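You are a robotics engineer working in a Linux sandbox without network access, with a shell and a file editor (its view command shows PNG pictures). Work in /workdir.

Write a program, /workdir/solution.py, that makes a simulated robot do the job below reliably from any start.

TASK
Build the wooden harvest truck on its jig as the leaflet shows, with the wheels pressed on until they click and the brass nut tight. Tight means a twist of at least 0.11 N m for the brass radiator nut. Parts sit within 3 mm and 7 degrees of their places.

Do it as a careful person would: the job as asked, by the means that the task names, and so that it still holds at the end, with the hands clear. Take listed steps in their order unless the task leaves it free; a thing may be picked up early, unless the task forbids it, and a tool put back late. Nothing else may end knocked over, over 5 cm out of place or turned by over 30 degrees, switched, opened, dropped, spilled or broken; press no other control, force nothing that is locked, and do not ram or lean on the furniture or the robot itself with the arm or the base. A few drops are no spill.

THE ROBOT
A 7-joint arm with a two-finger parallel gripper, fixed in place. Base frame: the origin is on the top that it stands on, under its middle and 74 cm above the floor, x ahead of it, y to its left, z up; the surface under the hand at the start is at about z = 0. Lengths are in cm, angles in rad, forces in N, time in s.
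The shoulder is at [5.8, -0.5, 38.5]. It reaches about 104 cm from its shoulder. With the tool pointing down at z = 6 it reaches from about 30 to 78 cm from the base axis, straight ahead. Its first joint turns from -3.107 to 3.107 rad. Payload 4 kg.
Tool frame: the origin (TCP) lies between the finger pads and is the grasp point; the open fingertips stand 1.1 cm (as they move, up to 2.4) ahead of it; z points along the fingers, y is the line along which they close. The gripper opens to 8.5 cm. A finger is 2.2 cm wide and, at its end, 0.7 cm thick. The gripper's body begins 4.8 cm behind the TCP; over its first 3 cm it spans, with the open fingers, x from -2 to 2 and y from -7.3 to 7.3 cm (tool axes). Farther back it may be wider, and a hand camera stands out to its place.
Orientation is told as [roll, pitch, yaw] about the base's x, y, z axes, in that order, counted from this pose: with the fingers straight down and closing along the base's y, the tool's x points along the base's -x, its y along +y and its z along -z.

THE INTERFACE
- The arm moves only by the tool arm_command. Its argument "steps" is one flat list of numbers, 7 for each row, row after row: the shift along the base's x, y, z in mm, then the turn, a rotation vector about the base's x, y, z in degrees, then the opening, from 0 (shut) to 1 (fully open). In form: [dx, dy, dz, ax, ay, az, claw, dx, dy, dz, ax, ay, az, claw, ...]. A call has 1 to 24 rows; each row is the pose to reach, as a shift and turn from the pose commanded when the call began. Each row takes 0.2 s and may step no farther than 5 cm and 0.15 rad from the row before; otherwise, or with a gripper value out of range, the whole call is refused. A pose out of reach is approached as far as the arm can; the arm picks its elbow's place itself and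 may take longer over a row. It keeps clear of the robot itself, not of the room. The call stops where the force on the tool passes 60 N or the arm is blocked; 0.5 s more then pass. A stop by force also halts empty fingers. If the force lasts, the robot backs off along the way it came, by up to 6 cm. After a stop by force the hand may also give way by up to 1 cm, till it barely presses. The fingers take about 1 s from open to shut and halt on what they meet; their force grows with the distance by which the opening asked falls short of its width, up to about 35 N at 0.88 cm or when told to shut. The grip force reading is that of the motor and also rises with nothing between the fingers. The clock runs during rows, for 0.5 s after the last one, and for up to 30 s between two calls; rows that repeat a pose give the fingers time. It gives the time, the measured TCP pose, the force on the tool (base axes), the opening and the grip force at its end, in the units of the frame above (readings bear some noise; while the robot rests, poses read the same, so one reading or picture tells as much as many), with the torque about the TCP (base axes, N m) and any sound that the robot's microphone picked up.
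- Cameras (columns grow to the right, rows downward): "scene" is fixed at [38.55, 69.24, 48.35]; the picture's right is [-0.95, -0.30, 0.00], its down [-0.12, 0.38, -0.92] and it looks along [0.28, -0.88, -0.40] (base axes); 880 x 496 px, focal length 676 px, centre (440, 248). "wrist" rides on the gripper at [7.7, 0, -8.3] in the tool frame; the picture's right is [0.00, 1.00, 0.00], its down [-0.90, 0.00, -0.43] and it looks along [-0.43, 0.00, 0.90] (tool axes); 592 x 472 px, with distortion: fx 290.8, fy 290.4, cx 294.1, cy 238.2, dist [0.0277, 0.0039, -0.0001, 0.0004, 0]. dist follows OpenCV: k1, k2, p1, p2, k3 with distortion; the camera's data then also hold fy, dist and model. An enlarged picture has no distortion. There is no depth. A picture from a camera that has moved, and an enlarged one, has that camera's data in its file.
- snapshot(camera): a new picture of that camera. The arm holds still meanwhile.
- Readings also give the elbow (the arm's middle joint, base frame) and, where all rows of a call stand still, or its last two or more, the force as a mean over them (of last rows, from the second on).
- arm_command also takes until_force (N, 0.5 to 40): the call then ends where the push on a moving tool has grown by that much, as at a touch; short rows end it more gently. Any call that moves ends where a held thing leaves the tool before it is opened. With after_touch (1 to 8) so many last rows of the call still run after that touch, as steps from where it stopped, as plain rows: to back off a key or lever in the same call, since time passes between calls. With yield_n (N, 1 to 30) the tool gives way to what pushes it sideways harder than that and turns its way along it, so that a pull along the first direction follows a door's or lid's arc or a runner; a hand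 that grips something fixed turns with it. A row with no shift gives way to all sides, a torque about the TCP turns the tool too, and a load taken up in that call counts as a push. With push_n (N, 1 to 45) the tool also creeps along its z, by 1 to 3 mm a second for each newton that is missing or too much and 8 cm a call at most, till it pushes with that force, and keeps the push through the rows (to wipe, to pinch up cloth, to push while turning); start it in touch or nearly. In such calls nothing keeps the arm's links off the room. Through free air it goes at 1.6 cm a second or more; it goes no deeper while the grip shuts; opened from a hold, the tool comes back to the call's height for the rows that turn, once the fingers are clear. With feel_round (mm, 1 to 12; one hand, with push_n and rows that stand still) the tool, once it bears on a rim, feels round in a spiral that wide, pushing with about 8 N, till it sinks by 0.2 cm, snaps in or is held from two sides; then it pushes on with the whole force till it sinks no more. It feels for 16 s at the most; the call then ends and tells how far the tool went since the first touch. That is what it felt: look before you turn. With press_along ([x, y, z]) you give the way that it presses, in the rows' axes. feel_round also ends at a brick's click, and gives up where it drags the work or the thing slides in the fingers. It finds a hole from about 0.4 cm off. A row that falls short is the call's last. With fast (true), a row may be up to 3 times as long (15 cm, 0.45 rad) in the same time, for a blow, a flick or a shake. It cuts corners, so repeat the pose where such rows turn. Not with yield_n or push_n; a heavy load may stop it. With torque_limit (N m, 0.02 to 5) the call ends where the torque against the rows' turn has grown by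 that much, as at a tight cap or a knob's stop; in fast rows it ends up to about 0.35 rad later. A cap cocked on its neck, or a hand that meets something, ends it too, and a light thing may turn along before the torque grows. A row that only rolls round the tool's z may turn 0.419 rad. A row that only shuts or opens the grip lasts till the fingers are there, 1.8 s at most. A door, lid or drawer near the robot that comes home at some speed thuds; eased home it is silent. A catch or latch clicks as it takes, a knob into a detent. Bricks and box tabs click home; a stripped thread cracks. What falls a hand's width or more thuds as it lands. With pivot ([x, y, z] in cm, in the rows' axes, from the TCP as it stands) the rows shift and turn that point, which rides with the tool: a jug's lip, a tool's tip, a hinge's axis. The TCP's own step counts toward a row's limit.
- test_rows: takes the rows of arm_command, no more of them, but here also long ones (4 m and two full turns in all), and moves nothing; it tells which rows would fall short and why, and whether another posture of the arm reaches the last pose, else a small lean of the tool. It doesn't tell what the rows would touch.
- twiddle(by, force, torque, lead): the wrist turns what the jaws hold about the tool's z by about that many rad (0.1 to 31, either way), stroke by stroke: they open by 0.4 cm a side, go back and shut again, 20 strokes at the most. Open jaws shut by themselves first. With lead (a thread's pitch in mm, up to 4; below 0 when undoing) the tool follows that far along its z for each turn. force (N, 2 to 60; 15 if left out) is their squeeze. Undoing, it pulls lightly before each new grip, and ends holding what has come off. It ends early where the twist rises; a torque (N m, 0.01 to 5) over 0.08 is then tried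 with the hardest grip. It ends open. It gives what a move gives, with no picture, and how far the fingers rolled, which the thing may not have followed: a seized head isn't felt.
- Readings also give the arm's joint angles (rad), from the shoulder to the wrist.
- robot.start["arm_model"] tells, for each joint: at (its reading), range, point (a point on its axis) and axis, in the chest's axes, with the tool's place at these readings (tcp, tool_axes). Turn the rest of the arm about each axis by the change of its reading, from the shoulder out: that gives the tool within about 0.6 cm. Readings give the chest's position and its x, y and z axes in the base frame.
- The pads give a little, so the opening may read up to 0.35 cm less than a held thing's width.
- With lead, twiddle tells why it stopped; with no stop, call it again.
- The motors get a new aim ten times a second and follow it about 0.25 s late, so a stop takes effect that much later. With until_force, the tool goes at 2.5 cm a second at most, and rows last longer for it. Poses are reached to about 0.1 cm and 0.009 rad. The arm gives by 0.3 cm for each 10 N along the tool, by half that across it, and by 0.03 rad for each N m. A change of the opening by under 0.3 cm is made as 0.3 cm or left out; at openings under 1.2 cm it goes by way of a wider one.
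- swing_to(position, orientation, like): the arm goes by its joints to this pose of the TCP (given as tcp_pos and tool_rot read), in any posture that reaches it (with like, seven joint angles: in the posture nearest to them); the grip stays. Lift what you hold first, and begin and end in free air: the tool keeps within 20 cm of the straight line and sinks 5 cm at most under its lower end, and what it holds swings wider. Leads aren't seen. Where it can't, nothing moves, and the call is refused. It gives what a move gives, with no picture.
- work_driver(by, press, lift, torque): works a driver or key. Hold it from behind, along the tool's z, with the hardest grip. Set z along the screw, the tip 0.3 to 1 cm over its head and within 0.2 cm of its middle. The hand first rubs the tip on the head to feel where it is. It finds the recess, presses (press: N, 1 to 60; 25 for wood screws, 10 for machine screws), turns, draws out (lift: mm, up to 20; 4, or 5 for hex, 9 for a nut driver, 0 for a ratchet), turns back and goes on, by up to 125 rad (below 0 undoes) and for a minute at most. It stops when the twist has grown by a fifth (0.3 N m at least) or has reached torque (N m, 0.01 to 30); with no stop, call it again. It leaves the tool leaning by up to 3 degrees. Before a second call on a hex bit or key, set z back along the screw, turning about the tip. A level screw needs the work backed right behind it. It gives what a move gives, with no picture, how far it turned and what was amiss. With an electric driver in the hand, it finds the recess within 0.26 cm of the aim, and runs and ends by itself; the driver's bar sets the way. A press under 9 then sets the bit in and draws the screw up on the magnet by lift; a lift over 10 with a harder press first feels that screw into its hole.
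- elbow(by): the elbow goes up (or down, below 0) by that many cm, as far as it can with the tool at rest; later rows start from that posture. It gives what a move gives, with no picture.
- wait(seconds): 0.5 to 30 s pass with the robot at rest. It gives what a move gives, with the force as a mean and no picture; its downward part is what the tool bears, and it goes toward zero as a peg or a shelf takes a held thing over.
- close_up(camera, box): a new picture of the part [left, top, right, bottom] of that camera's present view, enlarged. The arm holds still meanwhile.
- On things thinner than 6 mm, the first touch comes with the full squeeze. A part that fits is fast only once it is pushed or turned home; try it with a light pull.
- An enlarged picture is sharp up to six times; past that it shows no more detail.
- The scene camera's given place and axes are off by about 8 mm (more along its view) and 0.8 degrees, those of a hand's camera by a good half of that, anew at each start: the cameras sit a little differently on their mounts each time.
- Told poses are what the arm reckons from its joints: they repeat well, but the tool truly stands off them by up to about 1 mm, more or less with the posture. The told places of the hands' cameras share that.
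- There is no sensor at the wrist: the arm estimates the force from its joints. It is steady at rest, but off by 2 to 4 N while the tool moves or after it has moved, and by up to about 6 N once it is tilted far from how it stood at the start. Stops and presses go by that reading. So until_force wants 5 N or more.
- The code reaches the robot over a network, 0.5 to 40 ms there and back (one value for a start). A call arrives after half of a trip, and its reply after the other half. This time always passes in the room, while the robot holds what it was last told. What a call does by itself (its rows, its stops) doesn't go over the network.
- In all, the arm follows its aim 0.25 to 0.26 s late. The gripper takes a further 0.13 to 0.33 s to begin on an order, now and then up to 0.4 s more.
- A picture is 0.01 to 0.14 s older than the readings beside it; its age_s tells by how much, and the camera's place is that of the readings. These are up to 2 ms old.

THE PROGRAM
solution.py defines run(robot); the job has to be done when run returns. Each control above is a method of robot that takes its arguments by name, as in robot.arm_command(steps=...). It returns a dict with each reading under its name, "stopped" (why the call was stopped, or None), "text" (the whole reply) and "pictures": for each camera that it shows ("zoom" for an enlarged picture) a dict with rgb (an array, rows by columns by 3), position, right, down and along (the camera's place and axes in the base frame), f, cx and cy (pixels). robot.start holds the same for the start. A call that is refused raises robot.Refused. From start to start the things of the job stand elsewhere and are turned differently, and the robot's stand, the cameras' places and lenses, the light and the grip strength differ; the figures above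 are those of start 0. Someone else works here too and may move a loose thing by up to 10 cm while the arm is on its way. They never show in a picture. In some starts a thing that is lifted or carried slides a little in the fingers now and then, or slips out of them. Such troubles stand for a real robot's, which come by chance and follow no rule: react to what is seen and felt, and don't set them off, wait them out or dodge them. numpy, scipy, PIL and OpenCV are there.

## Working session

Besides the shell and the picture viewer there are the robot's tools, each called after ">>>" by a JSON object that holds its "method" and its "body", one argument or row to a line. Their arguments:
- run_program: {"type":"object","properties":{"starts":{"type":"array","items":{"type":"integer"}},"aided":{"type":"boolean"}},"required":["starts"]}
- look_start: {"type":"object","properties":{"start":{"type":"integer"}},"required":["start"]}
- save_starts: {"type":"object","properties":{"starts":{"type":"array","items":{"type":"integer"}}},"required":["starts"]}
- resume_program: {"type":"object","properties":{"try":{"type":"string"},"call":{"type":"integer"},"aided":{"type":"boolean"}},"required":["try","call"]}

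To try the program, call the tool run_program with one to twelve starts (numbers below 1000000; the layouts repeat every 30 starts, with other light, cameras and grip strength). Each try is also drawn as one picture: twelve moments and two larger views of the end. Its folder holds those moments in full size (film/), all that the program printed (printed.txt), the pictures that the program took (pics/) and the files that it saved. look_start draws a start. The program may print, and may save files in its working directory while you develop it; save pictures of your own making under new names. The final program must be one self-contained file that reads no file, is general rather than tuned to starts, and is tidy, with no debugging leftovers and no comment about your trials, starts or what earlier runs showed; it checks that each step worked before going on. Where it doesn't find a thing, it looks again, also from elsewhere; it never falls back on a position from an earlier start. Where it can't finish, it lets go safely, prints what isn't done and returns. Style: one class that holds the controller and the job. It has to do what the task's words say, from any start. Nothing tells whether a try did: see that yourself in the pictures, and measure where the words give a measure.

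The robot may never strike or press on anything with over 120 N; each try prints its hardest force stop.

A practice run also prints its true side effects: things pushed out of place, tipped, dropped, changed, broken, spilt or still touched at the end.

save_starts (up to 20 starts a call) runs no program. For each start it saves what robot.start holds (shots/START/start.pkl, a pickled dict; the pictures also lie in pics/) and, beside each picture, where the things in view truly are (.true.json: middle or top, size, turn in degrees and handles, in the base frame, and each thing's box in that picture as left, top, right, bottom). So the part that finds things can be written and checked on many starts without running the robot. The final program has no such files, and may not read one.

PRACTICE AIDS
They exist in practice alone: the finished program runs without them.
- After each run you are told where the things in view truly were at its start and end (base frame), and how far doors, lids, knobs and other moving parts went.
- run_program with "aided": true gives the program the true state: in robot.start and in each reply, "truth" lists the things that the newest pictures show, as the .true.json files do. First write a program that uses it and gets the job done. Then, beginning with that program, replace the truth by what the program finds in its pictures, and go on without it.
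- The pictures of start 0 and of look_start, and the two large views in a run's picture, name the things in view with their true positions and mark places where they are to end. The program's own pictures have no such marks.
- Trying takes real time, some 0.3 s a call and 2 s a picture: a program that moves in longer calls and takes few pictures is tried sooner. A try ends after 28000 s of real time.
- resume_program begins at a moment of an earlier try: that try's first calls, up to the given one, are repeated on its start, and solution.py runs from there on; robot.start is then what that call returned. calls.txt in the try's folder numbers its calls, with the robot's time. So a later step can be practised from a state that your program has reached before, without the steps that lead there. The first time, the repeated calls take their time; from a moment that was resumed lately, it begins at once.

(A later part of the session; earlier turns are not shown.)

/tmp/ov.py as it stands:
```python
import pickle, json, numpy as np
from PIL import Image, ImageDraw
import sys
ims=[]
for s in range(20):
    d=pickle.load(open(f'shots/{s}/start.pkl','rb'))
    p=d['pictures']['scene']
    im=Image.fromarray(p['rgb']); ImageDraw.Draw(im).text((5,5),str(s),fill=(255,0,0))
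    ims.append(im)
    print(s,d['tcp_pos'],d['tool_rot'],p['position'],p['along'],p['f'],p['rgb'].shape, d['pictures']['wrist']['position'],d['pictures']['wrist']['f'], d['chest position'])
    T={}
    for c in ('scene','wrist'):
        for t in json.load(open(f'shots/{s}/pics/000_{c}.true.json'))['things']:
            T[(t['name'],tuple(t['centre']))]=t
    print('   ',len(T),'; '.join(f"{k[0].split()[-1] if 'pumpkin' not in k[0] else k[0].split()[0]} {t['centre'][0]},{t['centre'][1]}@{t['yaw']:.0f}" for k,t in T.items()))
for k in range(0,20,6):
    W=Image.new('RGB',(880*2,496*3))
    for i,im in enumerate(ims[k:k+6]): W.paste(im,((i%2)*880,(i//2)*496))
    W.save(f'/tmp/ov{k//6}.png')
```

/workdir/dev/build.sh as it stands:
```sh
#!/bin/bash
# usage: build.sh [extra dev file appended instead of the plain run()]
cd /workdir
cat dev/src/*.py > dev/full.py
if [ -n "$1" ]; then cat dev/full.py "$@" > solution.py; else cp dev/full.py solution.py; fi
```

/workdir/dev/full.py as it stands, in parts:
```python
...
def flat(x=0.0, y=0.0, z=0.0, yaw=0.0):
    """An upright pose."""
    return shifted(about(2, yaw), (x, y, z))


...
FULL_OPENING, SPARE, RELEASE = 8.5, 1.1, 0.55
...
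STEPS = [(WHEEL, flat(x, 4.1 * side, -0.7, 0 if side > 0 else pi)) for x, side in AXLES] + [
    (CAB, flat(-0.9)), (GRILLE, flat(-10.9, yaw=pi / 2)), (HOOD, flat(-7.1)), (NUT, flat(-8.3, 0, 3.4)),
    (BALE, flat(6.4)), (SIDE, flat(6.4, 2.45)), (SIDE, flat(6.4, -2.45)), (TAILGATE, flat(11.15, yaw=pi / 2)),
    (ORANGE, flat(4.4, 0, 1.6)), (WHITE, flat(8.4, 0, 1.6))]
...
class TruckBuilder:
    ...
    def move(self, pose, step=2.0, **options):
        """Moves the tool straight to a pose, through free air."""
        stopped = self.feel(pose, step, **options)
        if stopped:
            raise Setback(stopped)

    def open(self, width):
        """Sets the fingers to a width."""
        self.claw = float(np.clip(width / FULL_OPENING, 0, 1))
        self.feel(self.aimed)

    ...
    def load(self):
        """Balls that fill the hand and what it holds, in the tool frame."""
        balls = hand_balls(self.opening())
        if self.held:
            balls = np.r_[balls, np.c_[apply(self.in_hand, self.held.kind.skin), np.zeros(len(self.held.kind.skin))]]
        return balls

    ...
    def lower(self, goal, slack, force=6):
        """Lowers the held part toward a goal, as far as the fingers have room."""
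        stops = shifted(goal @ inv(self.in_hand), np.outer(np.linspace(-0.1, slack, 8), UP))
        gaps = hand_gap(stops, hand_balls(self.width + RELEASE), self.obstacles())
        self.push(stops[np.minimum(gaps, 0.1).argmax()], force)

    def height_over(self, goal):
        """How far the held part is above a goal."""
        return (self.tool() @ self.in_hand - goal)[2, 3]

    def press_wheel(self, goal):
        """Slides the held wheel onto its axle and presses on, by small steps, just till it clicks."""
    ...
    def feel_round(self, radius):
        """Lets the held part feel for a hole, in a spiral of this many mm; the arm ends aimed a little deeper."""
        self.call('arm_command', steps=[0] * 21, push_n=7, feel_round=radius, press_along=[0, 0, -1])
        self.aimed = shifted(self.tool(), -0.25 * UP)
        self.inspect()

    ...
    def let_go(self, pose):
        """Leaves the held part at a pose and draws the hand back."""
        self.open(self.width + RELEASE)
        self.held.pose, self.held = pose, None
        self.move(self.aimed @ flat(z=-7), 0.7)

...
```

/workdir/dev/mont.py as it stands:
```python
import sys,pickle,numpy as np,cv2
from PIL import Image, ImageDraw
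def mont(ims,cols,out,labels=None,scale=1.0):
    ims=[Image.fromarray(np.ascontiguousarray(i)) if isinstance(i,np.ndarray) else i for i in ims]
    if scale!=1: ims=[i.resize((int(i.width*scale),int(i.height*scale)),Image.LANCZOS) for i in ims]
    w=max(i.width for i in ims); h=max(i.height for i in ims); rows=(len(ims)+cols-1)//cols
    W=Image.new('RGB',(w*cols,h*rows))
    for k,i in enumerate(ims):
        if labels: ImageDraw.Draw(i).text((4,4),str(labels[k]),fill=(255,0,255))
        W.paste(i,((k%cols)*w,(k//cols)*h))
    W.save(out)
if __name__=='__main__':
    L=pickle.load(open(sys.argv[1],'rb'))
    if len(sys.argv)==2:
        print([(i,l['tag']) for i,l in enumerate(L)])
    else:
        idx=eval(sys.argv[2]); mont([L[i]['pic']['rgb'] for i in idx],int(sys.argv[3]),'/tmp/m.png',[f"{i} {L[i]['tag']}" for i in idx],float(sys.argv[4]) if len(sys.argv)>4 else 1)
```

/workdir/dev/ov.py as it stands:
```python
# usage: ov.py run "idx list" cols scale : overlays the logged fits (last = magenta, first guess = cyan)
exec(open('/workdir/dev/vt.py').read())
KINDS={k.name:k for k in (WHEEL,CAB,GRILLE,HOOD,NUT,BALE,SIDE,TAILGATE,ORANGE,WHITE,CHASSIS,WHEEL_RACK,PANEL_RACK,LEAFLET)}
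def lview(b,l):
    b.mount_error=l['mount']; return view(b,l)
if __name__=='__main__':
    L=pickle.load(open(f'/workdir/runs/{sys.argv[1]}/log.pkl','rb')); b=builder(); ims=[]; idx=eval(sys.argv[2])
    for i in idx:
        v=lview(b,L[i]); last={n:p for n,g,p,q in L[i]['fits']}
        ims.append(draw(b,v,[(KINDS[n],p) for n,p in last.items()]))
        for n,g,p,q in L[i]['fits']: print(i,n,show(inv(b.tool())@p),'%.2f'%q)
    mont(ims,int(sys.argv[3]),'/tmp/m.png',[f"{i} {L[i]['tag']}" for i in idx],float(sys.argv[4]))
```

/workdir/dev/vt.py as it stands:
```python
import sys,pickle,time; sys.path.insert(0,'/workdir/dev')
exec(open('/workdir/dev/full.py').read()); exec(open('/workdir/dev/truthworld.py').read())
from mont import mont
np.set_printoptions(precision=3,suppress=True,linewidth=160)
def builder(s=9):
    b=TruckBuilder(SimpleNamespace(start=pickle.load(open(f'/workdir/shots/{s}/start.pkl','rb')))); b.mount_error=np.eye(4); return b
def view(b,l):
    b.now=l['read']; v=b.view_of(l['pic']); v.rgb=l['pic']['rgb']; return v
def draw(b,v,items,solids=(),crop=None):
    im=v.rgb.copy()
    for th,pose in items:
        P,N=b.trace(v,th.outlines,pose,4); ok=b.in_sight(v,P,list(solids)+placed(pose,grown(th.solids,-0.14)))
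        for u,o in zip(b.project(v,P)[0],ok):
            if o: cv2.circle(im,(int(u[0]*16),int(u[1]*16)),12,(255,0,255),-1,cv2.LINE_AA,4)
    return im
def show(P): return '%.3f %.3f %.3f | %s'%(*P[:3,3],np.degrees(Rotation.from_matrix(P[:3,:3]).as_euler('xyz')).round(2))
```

```bash
cd /workdir && cat dev/src/30_arm.py; python dev/ov.py 048_start105 "[58,59,60,61,62,63,64,65]" 4 0.7
```

```text
class Setback(Exception):
    """A step did not work out as planned."""


class NoWay(Setback):
    """The arm cannot get to a pose."""


class Impasse(Exception):
    """The job cannot be finished."""


class Part(SimpleNamespace):
    """A thing on the table: its kind, its pose and, once it is fitted, its place on the truck.

    A wheel that has clicked and a nut that is tight are fast.
    """

    __eq__ = object.__eq__
    place, lost, fast = None, False, False


class TruckBuilder:
    """Controls the robot and does the job."""

    def __init__(self, robot):
        self.robot = robot
        self.now = robot.start
        self.aimed = self.tool()
        self.claw = 1.0
        self.mount_error = np.eye(4)
        self.chassis = None
        self.table_tint = np.zeros(3)
        self.screens = list(STAND)
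        self.parts = []
        self.failed = []
        self.held = self.width = self.gripped = self.in_hand = self.leant = None

    # Moving the arm.

    def ask(self, control, **arguments):
        """The reply of one of the robot's controls."""
        try:
            return getattr(self.robot, control)(**arguments)
        except self.robot.Refused as refusal:
            raise Setback(str(refusal)) from refusal

    def call(self, control, **arguments):
        """Works one of the controls that move the arm and keeps its readings; tells what stopped it."""
        self.now = self.ask(control, **arguments)
        return self.now['stopped']

    def tool(self):
        """The measured pose of the tool."""
        pose = flat(*self.now['tcp_pos'])
        pose[:3, :3] = Rotation.from_euler('xyz', self.now['tool_rot']).as_matrix()
        return pose @ TOOL_DOWN

    def opening(self):
        return min(self.now['opening'], FULL_OPENING)

    def feel(self, pose, step=2.0, **options):
        """Moves the tool straight toward a pose, by rows of about this step; tells what stopped it."""
        start = self.aimed
        by, turn = pose[:3, 3] - start[:3, 3], turn_between(start, pose)
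        count = int(np.clip(np.ceil(max(norm(by) / step, norm(turn) / 0.1)), 1, 24))
        rows = [[*10 * by * share, *np.degrees(turn) * share, self.claw] for share in np.arange(1, count + 1) / count]
        stopped = self.call('arm_command', steps=np.ravel(rows).tolist(), **options)
        self.aimed = pose
        if stopped and "row's line" in stopped:
            self.aimed = shifted(pose, by * (self.tool() - pose)[:3, 3].dot(by) / by.dot(by))
        elif stopped or norm((self.tool() - pose)[:3, 3]) > 0.6:
            self.aimed = self.tool()
            stopped = stopped or 'the arm falls short'
        return stopped

    def move(self, pose, step=2.0, **options):
        """Moves the tool straight to a pose, through free air."""
        stopped = self.feel(pose, step, **options)
        if stopped:
            raise Setback(stopped)

    def open(self, width):
        """Sets the fingers to a width."""
        self.claw = float(np.clip(width / FULL_OPENING, 0, 1))
        self.feel(self.aimed)

    def obstacles(self, but=(), table=True):
        """The solids of everything whose place is known."""
        fixed = [] if self.chassis is None else placed(self.chassis, [WALL] + [TABLE] * table + CHASSIS.solids)
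        return fixed + self.screens + [solid for part in self.parts if part not in (self.held, *but) and not part.lost
                                       for solid in placed(part.pose, part.kind.solids)]

    def load(self):
        """Balls that fill the hand and what it holds, in the tool frame."""
        balls = hand_balls(self.opening())
        if self.held:
            balls = np.r_[balls, np.c_[apply(self.in_hand, self.held.kind.skin), np.zeros(len(self.held.kind.skin))]]
        return balls

    def room(self, joints):
        """The gap between the room and the arm with its load, for each posture of a stack."""
        elbow, tool = arm_frames(joints)
        balls = self.load()
        centres = np.concatenate([apply(tool, balls[:, :3]), apply(elbow, np.outer([0, 10, 20], UP))], 1)
        return np.minimum(clearance(centres, np.r_[balls[:, 3], 5, 5, 5], self.obstacles()), mast_gap(joints) + 1)

    def posture(self, pose):
        """The easiest joint angles for a pose."""
        options = arm_joints(pose[None], SWIVELS)
        cost = strain(options) + 0.05 * np.abs(options - self.now['joint angles']).sum(1)
        cost[np.isfinite(cost)] += 5 * np.maximum(1 - self.room(options[np.isfinite(cost)]), 0)
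        if np.isinf(cost.min()):
            raise NoWay('a pose is out of reach')
        return options[cost.argmin()]

    def way_is_clear(self, start, end):
        """Whether the joints can go straight from one posture to another."""
        ends = arm_frames(np.array([start, end]))[1][:, :3, 3]
        count = int(norm(ends[1] - ends[0]) / 1.5 + np.abs(end - start).max() / 0.1) + 3
        joints = np.linspace(start, end, count)
        path = arm_frames(joints)[1][:, :3, 3]
        if norm(path - np.linspace(*ends, count), axis=1).max() > 14 or path[:, 2].min() < ends[:, 2].min() - 3:
            return False
        gap = self.room(joints)
        leeway = [gap[k] - 0.15 + 0.2 * norm(path - path[k], axis=1) for k in (0, -1)]
        return (gap >= np.minimum(2.0, np.minimum(*leeway))).all()

    def route(self, start, end):
        """The shortest clear chain of postures from start to end, by way of raised ones."""
        stops = []
        for joints in (start, end):
            pose = arm_frames(joints)[1]
            raised = [shifted(pose, way * far) for way in (UP, -pose[:3, 2]) for far in (4, 9, 18, 30)]
            stops += list(arm_joints(np.array(raised), joints[2]))
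        for share, height in product((0.25, 0.5, 0.75), (10, 18, 36)):
            between = arm_frames(start + share * (end - start))[1]
            between[2, 3] = height
            stops.append(arm_joints(between, 0.0))
            if self.chassis is not None:
                between[:2, 3] = (between[:2, 3] + self.chassis[:2, 3]) / 2
                stops.append(arm_joints(between, 0.0))
        stops = np.array(stops)[np.isfinite(strain(np.array(stops)))]
        stops = np.r_[[start, end], stops[self.room(stops) >= 2.0]]
        places = arm_frames(stops)[1][:, :3, 3]
        queue, reached = [(0.0, [0])], set()
        while queue:
            length, chain = heappop(queue)
            last = chain[-1]
            if last in reached or (last and not self.way_is_clear(stops[chain[-2]], stops[last])):
                continue
            if last == 1:
                return stops[chain[1:]]
            reached.add(last)
            legs = 10 + norm(places - places[last], axis=1) + 6 * np.abs(stops - stops[last]).max(1)
            for stop in set(range(len(stops))) - reached:
                heappush(queue, (length + legs[stop], chain + [stop]))
        raise NoWay('there is no clear way')

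    def travel(self, pose):
        """Takes the tool to a pose in free air, round everything that is known."""
        route = self.route(np.array(self.now['joint angles']), self.posture(pose))
        for stop, joints in zip([*arm_frames(route[:-1])[1], pose], route):
            self.swing(stop, joints)
        self.call('wait', seconds=0.5)

    def swing(self, pose, joints):
        """Goes by the joints to a pose and posture; a way that is refused is taken in halves, and at last by rows."""
        start = np.array(self.now['joint angles'])
        angles = Rotation.from_matrix((pose @ TOOL_DOWN)[:3, :3]).as_euler('xyz')
        try:
            stopped = self.call('swing_to', position=pose[:3, 3].tolist(), orientation=angles.tolist(),
                                like=joints.tolist())
        except Setback:
            if np.abs(joints - start).max() < 0.15:
                return self.move(pose, until_force=10)
            self.swing(arm_frames((start + joints) / 2)[1], (start + joints) / 2)
            return self.swing(pose, joints)
        self.aimed = self.tool() if stopped else pose
        if stopped:
            raise Setback(stopped)

    def above(self, pose):
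        """The lowest pose over this one at which the hand and its load are in free air."""
        poses = shifted(pose, np.outer(np.arange(1.5, 12, 0.75), UP))
        poses = poses[np.isfinite(strain(arm_joints(poses[:, None], SWIVELS)).min(1))]
        if not len(poses):
            raise NoWay('a pose is out of reach')
        return poses[np.minimum(hand_gap(poses, self.load(), self.obstacles()), 2.3).argmax()]

58 cab -0.005 -0.012 5.550 | [-179.86    0.19   -0.02] 1.00
59 chassis 0.965 -0.037 7.223 | [-179.81    0.56    0.13] 0.83
60 cab 0.010 0.001 5.583 | [-179.99    0.47   -0.03] 1.00
61 chassis 0.833 0.057 12.873 | [-179.99    0.01    0.04] 0.61
61 cab -0.042 0.075 12.508 | [179.91  -2.08   0.  ] 1.00
62 cab -1.320 0.046 12.120 | [-179.46    1.38   11.64] 0.92
63 cab -1.306 0.011 12.073 | [-176.99   -1.72   91.64] 0.92
64 cab -1.225 0.023 12.045 | [ 178.07   -4.2  -141.85] 0.92
65 cab -1.295 0.003 12.075 | [176.84  -1.95 -96.17] 0.92
```

View /tmp/m.png

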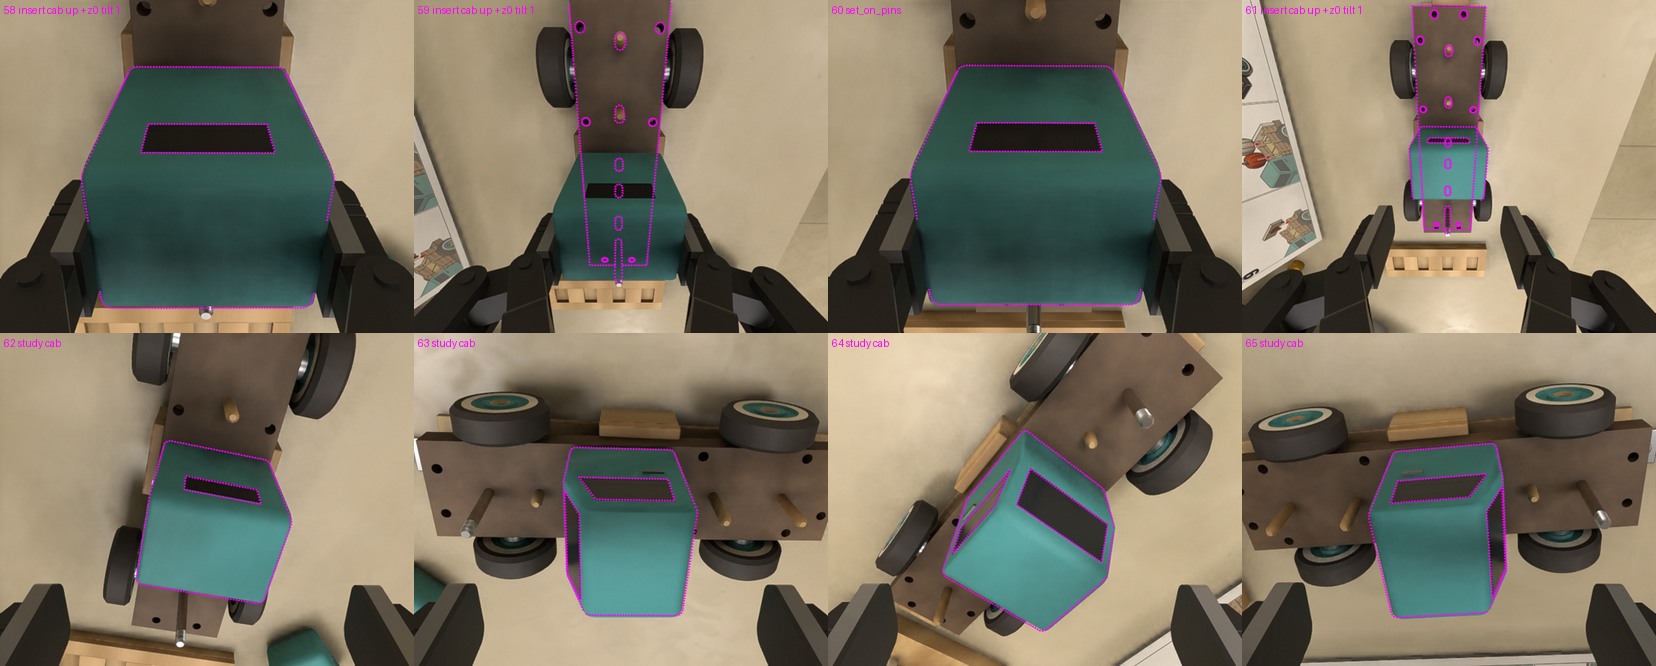

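```bash
cd /workdir && cat > dev/resume.txt <<'E'
048_start105 185
def tr(tag):
    r=d.robot.snapshot(camera='scene')
    print(tag,'tcp',d.now['tcp_pos'],'F',d.now['wrist_force'],'stop',(d.now['stopped'] or '')[:90],[(t['centre'],t['tilt'],t['foot_top_z']) for t in r.get('truth',[]) if 'cab' in t['name']])
goal=d.chassis@STEPS[0][1]
print('height',d.height_over(goal),goal[:3,3])
tr('start')
for f in (12,20):
    d.lower(goal,0.5,f); tr('push %d'%f)
d.feel_round(2); tr('round')
d.lower(goal,0.5,12); tr('push')
d.let_go(goal); tr('let go')
E
bash dev/build.sh dev/diag.py dev/resume.py 2>&1; cat dev/build.sh | tail -2
```

```text
cat dev/src/*.py > dev/full.py
if [ -n "$1" ]; then cat dev/full.py "$@" > solution.py; else cp dev/full.py solution.py; fi
```

>>> {"method": "resume_program", "body": {
  "try": "048_start105",
  "call": 185,
  "aided": true
}}

```text
start 105: the program ran to its end; ended at 330 s after 13 calls; force stops 0; side effects: none; picture: runs/049_start105/film.png
truly, at the start (base frame, cm): teal truck hood middle [46.0, -4.4, 1.7], turned -90.0 degrees; teal truck cab middle [31.7, -15.8, 3.3], turned 58.0 degrees; slatted truck side middle [61.2, 36.5, 2.7], turned 48.0 degrees; slatted truck side middle [58.4, 39.1, 2.7], turned 48.0 degrees; cream truck tailgate middle [64.0, 34.0, 2.6], turned 138.0 degrees; silver truck grille middle [66.8, 31.4, 2.9], turned 138.0 degrees; little hay bale middle [74.1, 25.5, 0.8], turned 164.0 degrees; orange wooden pumpkin middle [85.7, 32.4, 2.0], turned -91.0 degrees; white wooden pumpkin middle [75.3, 47.8, 2.0], turned 121.0 degrees; wooden truck wheel middle [37.1, -1.5, 3.3], turned 46.0 degrees; wooden truck wheel middle [34.2, 1.3, 3.3], turned 46.0 degrees; wooden truck wheel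 middle [31.4, 4.0, 3.3], turned 46.0 degrees; wooden truck wheel middle [28.5, 6.8, 3.3], turned 46.0 degrees; brass radiator nut middle [14.6, 17.9, 0.9], turned 131.0 degrees; truck leaflet middle [32.2, 39.5, 13.3], turned 42.0 degrees; wooden truck chassis middle [49.4, 16.9, 5.6], turned 45.0 degrees
truly, at the end (base frame, cm): teal truck hood middle [46.0, -4.4, 1.7], turned -90.0 degrees; teal truck cab middle [48.7, 16.1, 7.9], turned 44.0 degrees; cream truck tailgate middle [64.0, 34.0, 2.6], turned 138.0 degrees; silver truck grille middle [66.8, 31.4, 2.9], turned 138.0 degrees; little hay bale middle [74.1, 25.5, 0.8], turned 164.0 degrees; orange wooden pumpkin middle [85.7, 32.4, 2.0], turned -91.0 degrees; white wooden pumpkin middle [75.3, 47.8, 2.0], turned 121.0 degrees; wooden truck wheel middle [41.2, 14.5, 4.2], turned -135.0 degrees; wooden truck wheel middle [51.2, 24.5, 3.7], turned -135.0 degrees; wooden truck wheel middle [47.0, 8.6, 4.2], turned 45.0 degrees; wooden truck wheel middle [57.1, 18.6, 3.7], turned 45.0 degrees; brass radiator nut middle [14.6, 17.9, 0.9], turned 131.0 degrees; wooden truck chassis middle [49.3, 16.7, 6.0], turned 45.0 degrees; wheel holder middle [32.8, 2.6, 0.7], turned 46.0 degrees; rail holder middle [62.6, 35.3, 0.9], turned 48.0 degrees; truck leaflet middle [32.2, 39.5, 13.3], turned 42.0 degrees
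height 0.4902661216280695 [48.78 16.24  4.2 ]
start tcp [48.84, 16.25, 10.24] F [1.9, -0.1, 1.6] stop  [([48.7, 16.2, 8.0], 0, [4.7, 11.3])]
push 12 tcp [48.88, 16.26, 10.21] F [3.4, -1.1, 10.3] stop  [([48.8, 16.2, 8.0], 0, [4.7, 11.3])]
push 20 tcp [48.88, 16.26, 10.21] F [3.3, -1.0, 10.6] stop  [([48.8, 16.2, 8.0], 0, [4.7, 11.3])]
round tcp [48.9, 16.23, 10.12] F [0.3, 2.2, 2.5] stop  [([48.8, 16.1, 7.9], 2, [4.5, 11.3])]
push tcp [48.83, 16.2, 10.12] F [0.5, 3.2, 10.2] stop  [([48.7, 16.1, 8.0], 1, [4.6, 11.3])]
let go tcp [48.67, 16.0, 16.61] F [0.8, -0.6, -2.6] stop  [([48.7, 16.1, 7.9], 2, [4.5, 11.3])]
```

```bash
cd /workdir && cat > dev/ride.py <<'E'
import pickle,sys,glob
exec(open('/workdir/dev/vt.py').read())
for r in sys.argv[1:]:
    L=pickle.load(open(r+'/log.pkl','rb')); last=None
    for i,l in enumerate(L):
        t=[t for t in l['read'].get('truth',[]) if 'chassis' in t['name']]
        if t:
            s=(t[0]['centre'][2],t[0]['tilt'],tuple(t[0]['foot_top_z']))
            if s!=last and (last is not None): print(r.split('/')[-1],i,l['n'],l['tag'],t[0]['centre'],t[0]['yaw'],s)
            last=s
E
python dev/ride.py runs/048_start105; awk '/===== wheel/{p=1} /===== cab/{p=0} p' runs/048_start105/diag.txt | cut -c1-170 | grep -v "inspect\|fit .* wheel" | tail -62
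```

```text
048_start105 52 163 insert wheel up +z0 tilt 8 [49.4, 16.9, 6.0] 46.0 (6.0, 2, (2.8, 9.2))
048_start105 149 470 set_on_pins  [49.4, 16.9, 5.6] 45.0 (5.6, 0, (2.8, 8.4))
[44 82] ===== wheel
[44 82]   planned wheel True 12s
[44 82] grasp wheel cost 1.7 w 5.0 tilt 0 from +z0 to FIT
[55 117] insert wheel up +z0 tilt 0
[60 130]   fit 25 chassis [ 0.02  0.03 -0.03] [0. 0. 0.] q 0.93
[63 133]   fit 27 chassis [ 0.01  0.01 -0.01] [-0.  -0.1 -0. ] q 0.99
[64 134] press_wheel  home [41.44 14.7   3.48]
[65 138]     arm_command [41.04 15.16  3.86] F [ 1.1  0.8 -1.4] op 4.97  | 
[66 139]     arm_command [41.06 15.    3.84] F [ 0.6 -0.1 -2.2] op 4.97  | 
[67 140]     arm_command [41.05 15.    3.84] F [ 0.5 -0.1 -2.4] op 4.97  | 
[68 140]     arm_command [41.15 14.99  3.84] F [-0.4  0.4 -2.1] op 4.97  | 
[69 141]     arm_command [41.14 14.93  3.74] F [ 0.6 -1.  -2.6] op 4.91 heard: snap | 
[72 145]   fit 28 chassis [-0.05 -0.01 -0.03] [ 0.  -0.  -0.1] q 0.95
[72 145]   MISS wheel [0.01 0.08 0.08] True
[72 145] ===== wheel
[72 145] grasp wheel cost 1.9 w 5.0 tilt 0 from +z0 to FIT
[83 169] insert wheel up +z0 tilt 0
[88 182]   fit 33 chassis [ 0.   -0.02 -0.01] [ 0.  0. -0.] q 0.95
[91 185]   fit 35 chassis [-0.01 -0.02 -0.02] [ 0. -0.  0.] q 0.99
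[92 186] press_wheel  home [51.47 24.68  3.48]
[93 190]     arm_command [51.05 25.08  3.81] F [ 0.2  0.1 -0.1] op 4.91  | 
[94 191]     arm_command [51.03 25.11  3.8 ] F [ 0.1  0.1 -0.1] op 4.91  | 
[95 192]     arm_command [51.12 25.06  3.8 ] F [0.1 0.5 0.4] op 4.91  | 
[96 192]     arm_command [51.16 25.04  3.78] F [-0.9  0.8 -0.2] op 4.91  | 
[97 193]     arm_command [51.16 25.03  3.77] F [-0.9  1.1 -0.2] op 4.91  | 
[98 194]     arm_command [51.2  24.99  3.81] F [-0.4  2.  -0.8] op 4.91 heard: snap | 
[101 198]   fit 36 chassis [-0.   -0.   -0.01] [-0.   0.  -0.4] q 0.94
[101 198]   MISS wheel [0.01 0.08 0.08] True
[101 198] ===== wheel
[101 198] grasp wheel cost 2.4 w 5.0 tilt 8 from +z0 to FIT
[113 214] insert wheel up +z0 tilt 8
[118 219]   fit 41 chassis [-0.05 -0.07 -0.01] [0. 0. 0.] q 0.98
[121 222]   fit 43 chassis [-0.02 -0.05  0.02] [0.1 0.  0.1] q 0.96
[122 223] press_wheel  home [47.24  8.77  3.52]
[123 227]     arm_command [47.7   8.32  3.97] F [ 1.8 -0.4 -0.8] op 4.97  | 
[124 228]     arm_command [47.71  8.31  3.98] F [ 1.9 -0.4 -0.7] op 4.97  | 
[125 228]     arm_command [47.64  8.34  3.98] F [ 2.7 -1.6 -1.4] op 4.97  | 
[126 229]     arm_command [47.64  8.33  3.99] F [ 2.6 -1.6 -1.4] op 4.97  | 
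[127 230]     arm_command [47.59  8.39  3.98] F [ 2.7 -2.1 -0.5] op 4.97  | 
[128 230]     arm_command [47.56  8.49  3.97] F [ 3.1 -3.5 -0.5] op 4.97  | 
[129 231]     arm_command [47.53  8.54  3.99] F [ 3.6 -2.9 -1.3] op 4.97 heard: snap | 
[132 235]   fit 44 chassis [0.06 0.03 0.01] [ 0.1  0.  -0.3] q 0.88
[132 235]   MISS wheel [0.   0.02 0.02] True
[132 235] ===== wheel
[132 235] grasp wheel cost 2.9 w 5.0 tilt 8 from +z0 to FIT
[144 251] insert wheel up +z0 tilt 8
[149 257]   fit 49 chassis [ 0.04  0.01 -0.  ] [-0.  -0.  -0.3] q 0.99
[152 260]   fit 51 chassis [-0.02  0.05 -0.02] [ 0.1 -0.1 -0.2] q 1.00
[153 261] press_wheel  home [57.27 18.81  3.49]
[154 265]     arm_command [57.72 18.33  3.95] F [ 4.4 -0.6 -1.9] op 4.97  | 
[155 266]     arm_command [57.72 18.34  3.95] F [ 3.9 -0.9 -1.8] op 4.97  | 
[156 266]     arm_command [57.67 18.36  3.98] F [ 2.9 -0.9 -0.9] op 4.91  | 
[157 267]     arm_command [57.64 18.5   3.96] F [ 3.3 -1.9 -2.6] op 4.91  | 
[158 268]     arm_command [57.64 18.5   3.96] F [ 3.3 -1.9 -2.6] op 4.91  | 
[159 268]     arm_command [57.58 18.5   3.96] F [ 3.9 -1.4 -2.5] op 4.91  | 
[160 269]     arm_command [57.53 18.54  4.  ] F [ 5.  -2.3 -1.9] op 4.91 heard: snap | 
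[163 273]   fit 52 chassis [-0.08  0.03  0.2 ] [-0.   0.1  0.7] q 0.51
[163 273]   MISS wheel [0.01 0.04 0.03] True
```

```bash
cd /workdir && python dev/ride.py runs/03[12]_* runs/04[0478]_* 2>&1 | grep -v 048_start105 | cut -c1-130 | head -70
```

```text
(no output)
```

```bash
cd /workdir; cat > dev/resume.txt <<'E'
048_start105 153
ocall=d.call
def call(c,**a):
    st=ocall(c,**a); r=d.now; s=d.robot.snapshot(camera='scene')
    print(c,np.array(a.get('steps',[0]*7))[-7:].round(2),'->',r['tcp_pos'],'F',r['wrist_force'],'op',r['opening'],'snap' in r['text'],[(t['centre'],t['yaw'],t['tilt']) for t in s.get('truth',[]) if 'chassis' in t['name']])
    return st
d.call=call
goal=d.chassis@STEPS[0][1]; goal[:3,3]=[57.27,18.81,3.49]
print(d.press_wheel(goal))
d.robot.close_up(camera='scene',box=[300,150,600,350])
d.let_go(goal)
d.robot.close_up(camera='scene',box=[300,150,600,350])
E
bash dev/build.sh dev/diag.py dev/resume.py; python dev/ov.py 048_start105 "[51,52]" 2 1.3
```

```text
51 chassis -6.365 6.969 0.682 | [171.78   0.08 -90.06] 1.00
52 chassis -4.506 6.916 7.250 | [171.69  -0.21 -90.7 ] 0.51
52 wheel -0.445 -0.042 7.403 | [-171.5     0.28   88.82] 0.99
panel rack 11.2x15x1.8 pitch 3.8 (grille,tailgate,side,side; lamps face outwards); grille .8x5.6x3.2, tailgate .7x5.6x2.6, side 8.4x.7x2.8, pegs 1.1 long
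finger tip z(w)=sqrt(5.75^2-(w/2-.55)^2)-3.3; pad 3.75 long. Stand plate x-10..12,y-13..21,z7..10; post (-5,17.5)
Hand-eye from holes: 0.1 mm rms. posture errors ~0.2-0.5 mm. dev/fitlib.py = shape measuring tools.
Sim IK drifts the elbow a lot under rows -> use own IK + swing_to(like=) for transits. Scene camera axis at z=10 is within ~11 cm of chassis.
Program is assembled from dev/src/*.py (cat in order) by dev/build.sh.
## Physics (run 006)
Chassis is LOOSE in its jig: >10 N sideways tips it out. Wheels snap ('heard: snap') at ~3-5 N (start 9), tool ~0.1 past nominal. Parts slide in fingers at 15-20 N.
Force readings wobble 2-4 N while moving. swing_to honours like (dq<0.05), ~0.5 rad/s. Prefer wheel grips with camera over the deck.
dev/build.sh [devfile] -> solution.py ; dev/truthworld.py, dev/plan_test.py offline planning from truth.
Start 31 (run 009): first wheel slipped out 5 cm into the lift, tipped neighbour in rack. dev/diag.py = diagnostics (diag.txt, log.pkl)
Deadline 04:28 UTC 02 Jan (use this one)
```

>>> {"method": "resume_program", "body": {
  "try": "048_start105",
  "call": 153,
  "aided": true
}}

```text
start 105: the program ran to its end; ended at 274 s after 20 calls; force stops 0; side effects: none; picture: runs/050_start105/film.png
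truly, at the start (base frame, cm): teal truck hood middle [46.0, -4.4, 1.7], turned -90.0 degrees; teal truck cab middle [31.7, -15.8, 3.3], turned 58.0 degrees; slatted truck side middle [61.2, 36.5, 2.7], turned 48.0 degrees; slatted truck side middle [58.4, 39.1, 2.7], turned 48.0 degrees; cream truck tailgate middle [64.0, 34.0, 2.6], turned 138.0 degrees; silver truck grille middle [66.8, 31.4, 2.9], turned 138.0 degrees; little hay bale middle [74.1, 25.5, 0.8], turned 164.0 degrees; orange wooden pumpkin middle [85.7, 32.4, 2.0], turned -91.0 degrees; white wooden pumpkin middle [75.3, 47.8, 2.0], turned 121.0 degrees; wooden truck wheel middle [37.1, -1.5, 3.3], turned 46.0 degrees; wooden truck wheel middle [34.2, 1.3, 3.3], turned 46.0 degrees; wooden truck wheel middle [31.4, 4.0, 3.3], turned 46.0 degrees; wooden truck wheel middle [28.5, 6.8, 3.3], turned 46.0 degrees; brass radiator nut middle [14.6, 17.9, 0.9], turned 131.0 degrees; truck leaflet middle [32.2, 39.5, 13.3], turned 42.0 degrees; wooden truck chassis middle [49.4, 16.9, 5.6], turned 45.0 degrees
truly, at the end (base frame, cm): teal truck hood middle [46.0, -4.4, 1.7], turned -90.0 degrees; teal truck cab middle [31.7, -15.8, 3.3], turned 58.0 degrees; slatted truck side middle [61.2, 36.5, 2.7], turned 48.0 degrees; slatted truck side middle [58.4, 39.1, 2.7], turned 48.0 degrees; cream truck tailgate middle [64.0, 34.0, 2.6], turned 138.0 degrees; silver truck grille middle [66.8, 31.4, 2.9], turned 138.0 degrees; little hay bale middle [74.1, 25.5, 0.8], turned 164.0 degrees; orange wooden pumpkin middle [85.7, 32.4, 2.0], turned -91.0 degrees; white wooden pumpkin middle [75.3, 47.8, 2.0], turned 121.0 degrees; wooden truck wheel middle [41.3, 14.7, 3.5], turned -135.0 degrees; wooden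 truck wheel middle [51.4, 24.7, 3.5], turned -135.0 degrees; wooden truck wheel middle [47.1, 8.8, 3.5], turned 45.0 degrees; wooden truck wheel middle [57.2, 18.8, 3.5], turned 45.0 degrees; brass radiator nut middle [14.6, 17.9, 0.9], turned 131.0 degrees; wooden truck chassis middle [49.4, 16.9, 5.6], turned 45.0 degrees; rail holder middle [62.6, 35.3, 0.9], turned 48.0 degrees
arm_command [-12.26  11.29  -0.14  -0.12  -0.11   0.21   0.  ] -> [57.7, 18.33, 3.96] F [5.2, -0.5, -2.7] op 4.97 False [([49.4, 16.9, 5.6], 45.0, 0)]
arm_command [-0.42  0.43  0.    0.    0.    0.    0.  ] -> [57.69, 18.34, 3.94] F [4.6, -0.2, -2.4] op 4.97 False [([49.4, 16.9, 5.6], 45.0, 0)]
arm_command [-0.42  0.43  0.    0.    0.    0.    0.  ] -> [57.66, 18.39, 3.97] F [5.8, -1.6, -2.0] op 4.97 False [([49.4, 16.9, 5.6], 45.0, 0)]
arm_command [-0.42  0.43  0.    0.    0.    0.    0.  ] -> [57.61, 18.47, 3.98] F [5.1, -0.2, -1.5] op 4.97 False [([49.4, 16.9, 5.6], 45.0, 0)]
arm_command [-0.42  0.43  0.    0.    0.    0.    0.  ] -> [57.61, 18.47, 3.98] F [5.1, 0.1, -1.2] op 4.97 False [([49.4, 16.9, 5.6], 45.0, 0)]
arm_command [-0.42  0.43  0.    0.    0.    0.    0.  ] -> [57.6, 18.47, 3.98] F [5.6, -0.7, -1.3] op 4.97 False [([49.4, 16.9, 5.6], 45.0, 0)]
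arm_command [-0.42  0.43  0.    0.    0.    0.    0.  ] -> [57.56, 18.55, 3.96] F [5.9, -1.0, -2.0] op 4.97 True [([49.4, 16.9, 5.6], 45.0, 0)]
True
arm_command [0.   0.   0.   0.   0.   0.   0.65] -> [57.57, 18.55, 3.96] F [2.0, -1.6, -1.5] op 5.51 False [([49.4, 16.9, 5.6], 45.0, 0)]
arm_command [ 6.95 -7.07 69.29  0.    0.    0.    0.65] -> [58.13, 17.79, 10.87] F [1.1, 1.3, -2.1] op 5.51 False [([49.4, 16.9, 5.6], 45.0, 0)]
```

View /tmp/m.png

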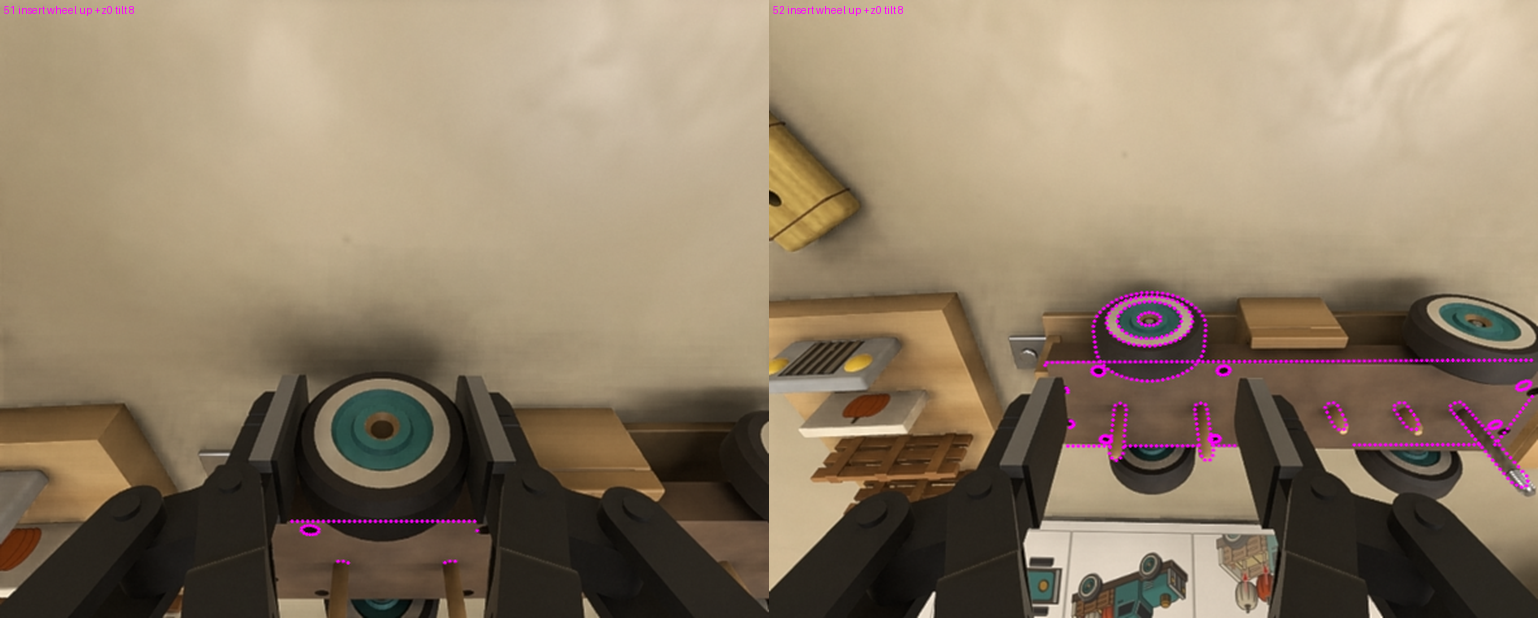

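```bash
cd /workdir && cat > dev/resume.txt <<'E'
048_start105 160
def tr(tag):
    s=d.robot.snapshot(camera='scene'); r=d.now
    print(tag,r['tcp_pos'],'F',r['wrist_force'],'T',r['torque'],'op',r['opening'],[(t['centre'],t['yaw'],t['tilt']) for t in s.get('truth',[]) if 'chassis' in t['name'] or 'truck wheel' in t['name']])
tr('click')
d.robot.close_up(camera='scene',box=[330,170,570,310])
d.open(d.width+RELEASE); tr('open')
d.held=None
for k in range(4):
    d.move(d.aimed@flat(z=-0.8),0.7); tr('up')
d.move(d.aimed@flat(z=-4),0.7); tr('up')
d.robot.close_up(camera='scene',box=[330,170,570,310])
E
bash dev/build.sh dev/diag.py dev/resume.py
```

```text
(no output)
```

>>> {"method": "resume_program", "body": {
  "try": "048_start105",
  "call": 160,
  "aided": true
}}

```text
start 105: the program ran to its end; ended at 276 s after 15 calls; force stops 0; side effects: none; picture: runs/051_start105/film.png
truly, at the start (base frame, cm): teal truck hood middle [46.0, -4.4, 1.7], turned -90.0 degrees; teal truck cab middle [31.7, -15.8, 3.3], turned 58.0 degrees; slatted truck side middle [61.2, 36.5, 2.7], turned 48.0 degrees; slatted truck side middle [58.4, 39.1, 2.7], turned 48.0 degrees; cream truck tailgate middle [64.0, 34.0, 2.6], turned 138.0 degrees; silver truck grille middle [66.8, 31.4, 2.9], turned 138.0 degrees; little hay bale middle [74.1, 25.5, 0.8], turned 164.0 degrees; orange wooden pumpkin middle [85.7, 32.4, 2.0], turned -91.0 degrees; white wooden pumpkin middle [75.3, 47.8, 2.0], turned 121.0 degrees; wooden truck wheel middle [37.1, -1.5, 3.3], turned 46.0 degrees; wooden truck wheel middle [34.2, 1.3, 3.3], turned 46.0 degrees; wooden truck wheel middle [31.4, 4.0, 3.3], turned 46.0 degrees; wooden truck wheel middle [28.5, 6.8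, 3.3], turned 46.0 degrees; brass radiator nut middle [14.6, 17.9, 0.9], turned 131.0 degrees; truck leaflet middle [32.2, 39.5, 13.3], turned 42.0 degrees; wooden truck chassis middle [49.4, 16.9, 5.6], turned 45.0 degrees
truly, at the end (base frame, cm): teal truck hood middle [46.0, -4.4, 1.7], turned -90.0 degrees; teal truck cab middle [31.7, -15.8, 3.3], turned 58.0 degrees; slatted truck side middle [61.2, 36.5, 2.7], turned 48.0 degrees; slatted truck side middle [58.4, 39.1, 2.7], turned 48.0 degrees; cream truck tailgate middle [64.0, 34.0, 2.6], turned 138.0 degrees; silver truck grille middle [66.8, 31.4, 2.9], turned 138.0 degrees; little hay bale middle [74.1, 25.5, 0.8], turned 164.0 degrees; orange wooden pumpkin middle [85.7, 32.4, 2.0], turned -91.0 degrees; white wooden pumpkin middle [75.3, 47.8, 2.0], turned 121.0 degrees; wooden truck wheel middle [41.3, 14.5, 4.2], turned -134.0 degrees; wooden truck wheel middle [51.2, 24.6, 3.7], turned -134.0 degrees; wooden truck wheel middle [47.2, 8.7, 4.2], turned 46.0 degrees; wooden truck wheel middle [57.1, 18.9, 3.7], turned 46.0 degrees; brass radiator nut middle [14.6, 17.9, 0.9], turned 131.0 degrees; wooden truck chassis middle [49.4, 16.9, 6.0], turned 46.0 degrees; rail holder middle [62.6, 35.3, 0.9], turned 48.0 degrees
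click [57.53, 18.57, 3.99] F [5.0, -2.3, -1.9] T [0.14, 0.49, 0.09] op 4.91 [([41.3, 14.5, 4.1], -134.0, 91), ([51.2, 24.6, 3.6], -134.0, 91), ([47.2, 8.7, 4.2], 46.0, 89), ([57.1, 18.9, 3.8], 45.0, 89), ([49.4, 16.9, 6.0], 46.0, 2)]
open [57.52, 18.59, 3.95] F [1.4, -1.2, -1.8] T [0.26, 0.12, -0.07] op 5.56 [([41.3, 14.5, 4.2], -134.0, 90), ([51.2, 24.6, 3.7], -134.0, 90), ([47.2, 8.7, 4.2], 46.0, 90), ([57.1, 18.9, 3.7], 46.0, 90), ([49.4, 16.9, 6.0], 46.0, 2)]
up [57.61, 18.54, 4.75] F [0.3, -1.9, -3.3] T [0.17, 0.2, -0.26] op 5.56 [([41.3, 14.5, 4.2], -134.0, 90), ([51.2, 24.6, 3.7], -134.0, 90), ([47.2, 8.7, 4.2], 46.0, 90), ([57.1, 18.9, 3.7], 46.0, 90), ([49.4, 16.9, 6.0], 46.0, 2)]
up [57.63, 18.42, 5.54] F [0.0, 0.1, -2.8] T [0.09, 0.16, -0.24] op 5.56 [([41.3, 14.5, 4.2], -134.0, 90), ([51.2, 24.6, 3.7], -134.0, 90), ([47.2, 8.7, 4.2], 46.0, 90), ([57.1, 18.9, 3.7], 46.0, 90), ([49.4, 16.9, 6.0], 46.0, 2)]
up [57.75, 18.33, 6.33] F [2.5, 0.4, -2.8] T [0.07, 0.35, -0.09] op 5.56 [([41.3, 14.5, 4.2], -134.0, 90), ([51.2, 24.6, 3.7], -134.0, 90), ([47.2, 8.7, 4.2], 46.0, 90), ([57.1, 18.9, 3.7], 46.0, 90), ([49.4, 16.9, 6.0], 46.0, 2)]
up [57.83, 18.26, 7.09] F [-0.4, -0.5, -2.9] T [0.13, -0.04, -0.24] op 5.56 [([41.3, 14.5, 4.2], -134.0, 90), ([51.2, 24.6, 3.7], -134.0, 90), ([47.2, 8.7, 4.2], 46.0, 90), ([57.1, 18.9, 3.7], 46.0, 90), ([49.4, 16.9, 6.0], 46.0, 2)]
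up [58.28, 17.84, 11.11] F [2.0, -0.4, -4.0] T [0.09, 0.18, -0.21] op 5.56 [([41.3, 14.5, 4.2], -134.0, 90), ([51.2, 24.6, 3.7], -134.0, 90), ([47.2, 8.7, 4.2], 46.0, 90), ([57.1, 18.9, 3.7], 46.0, 90), ([49.4, 16.9, 6.0], 46.0, 2)]
```

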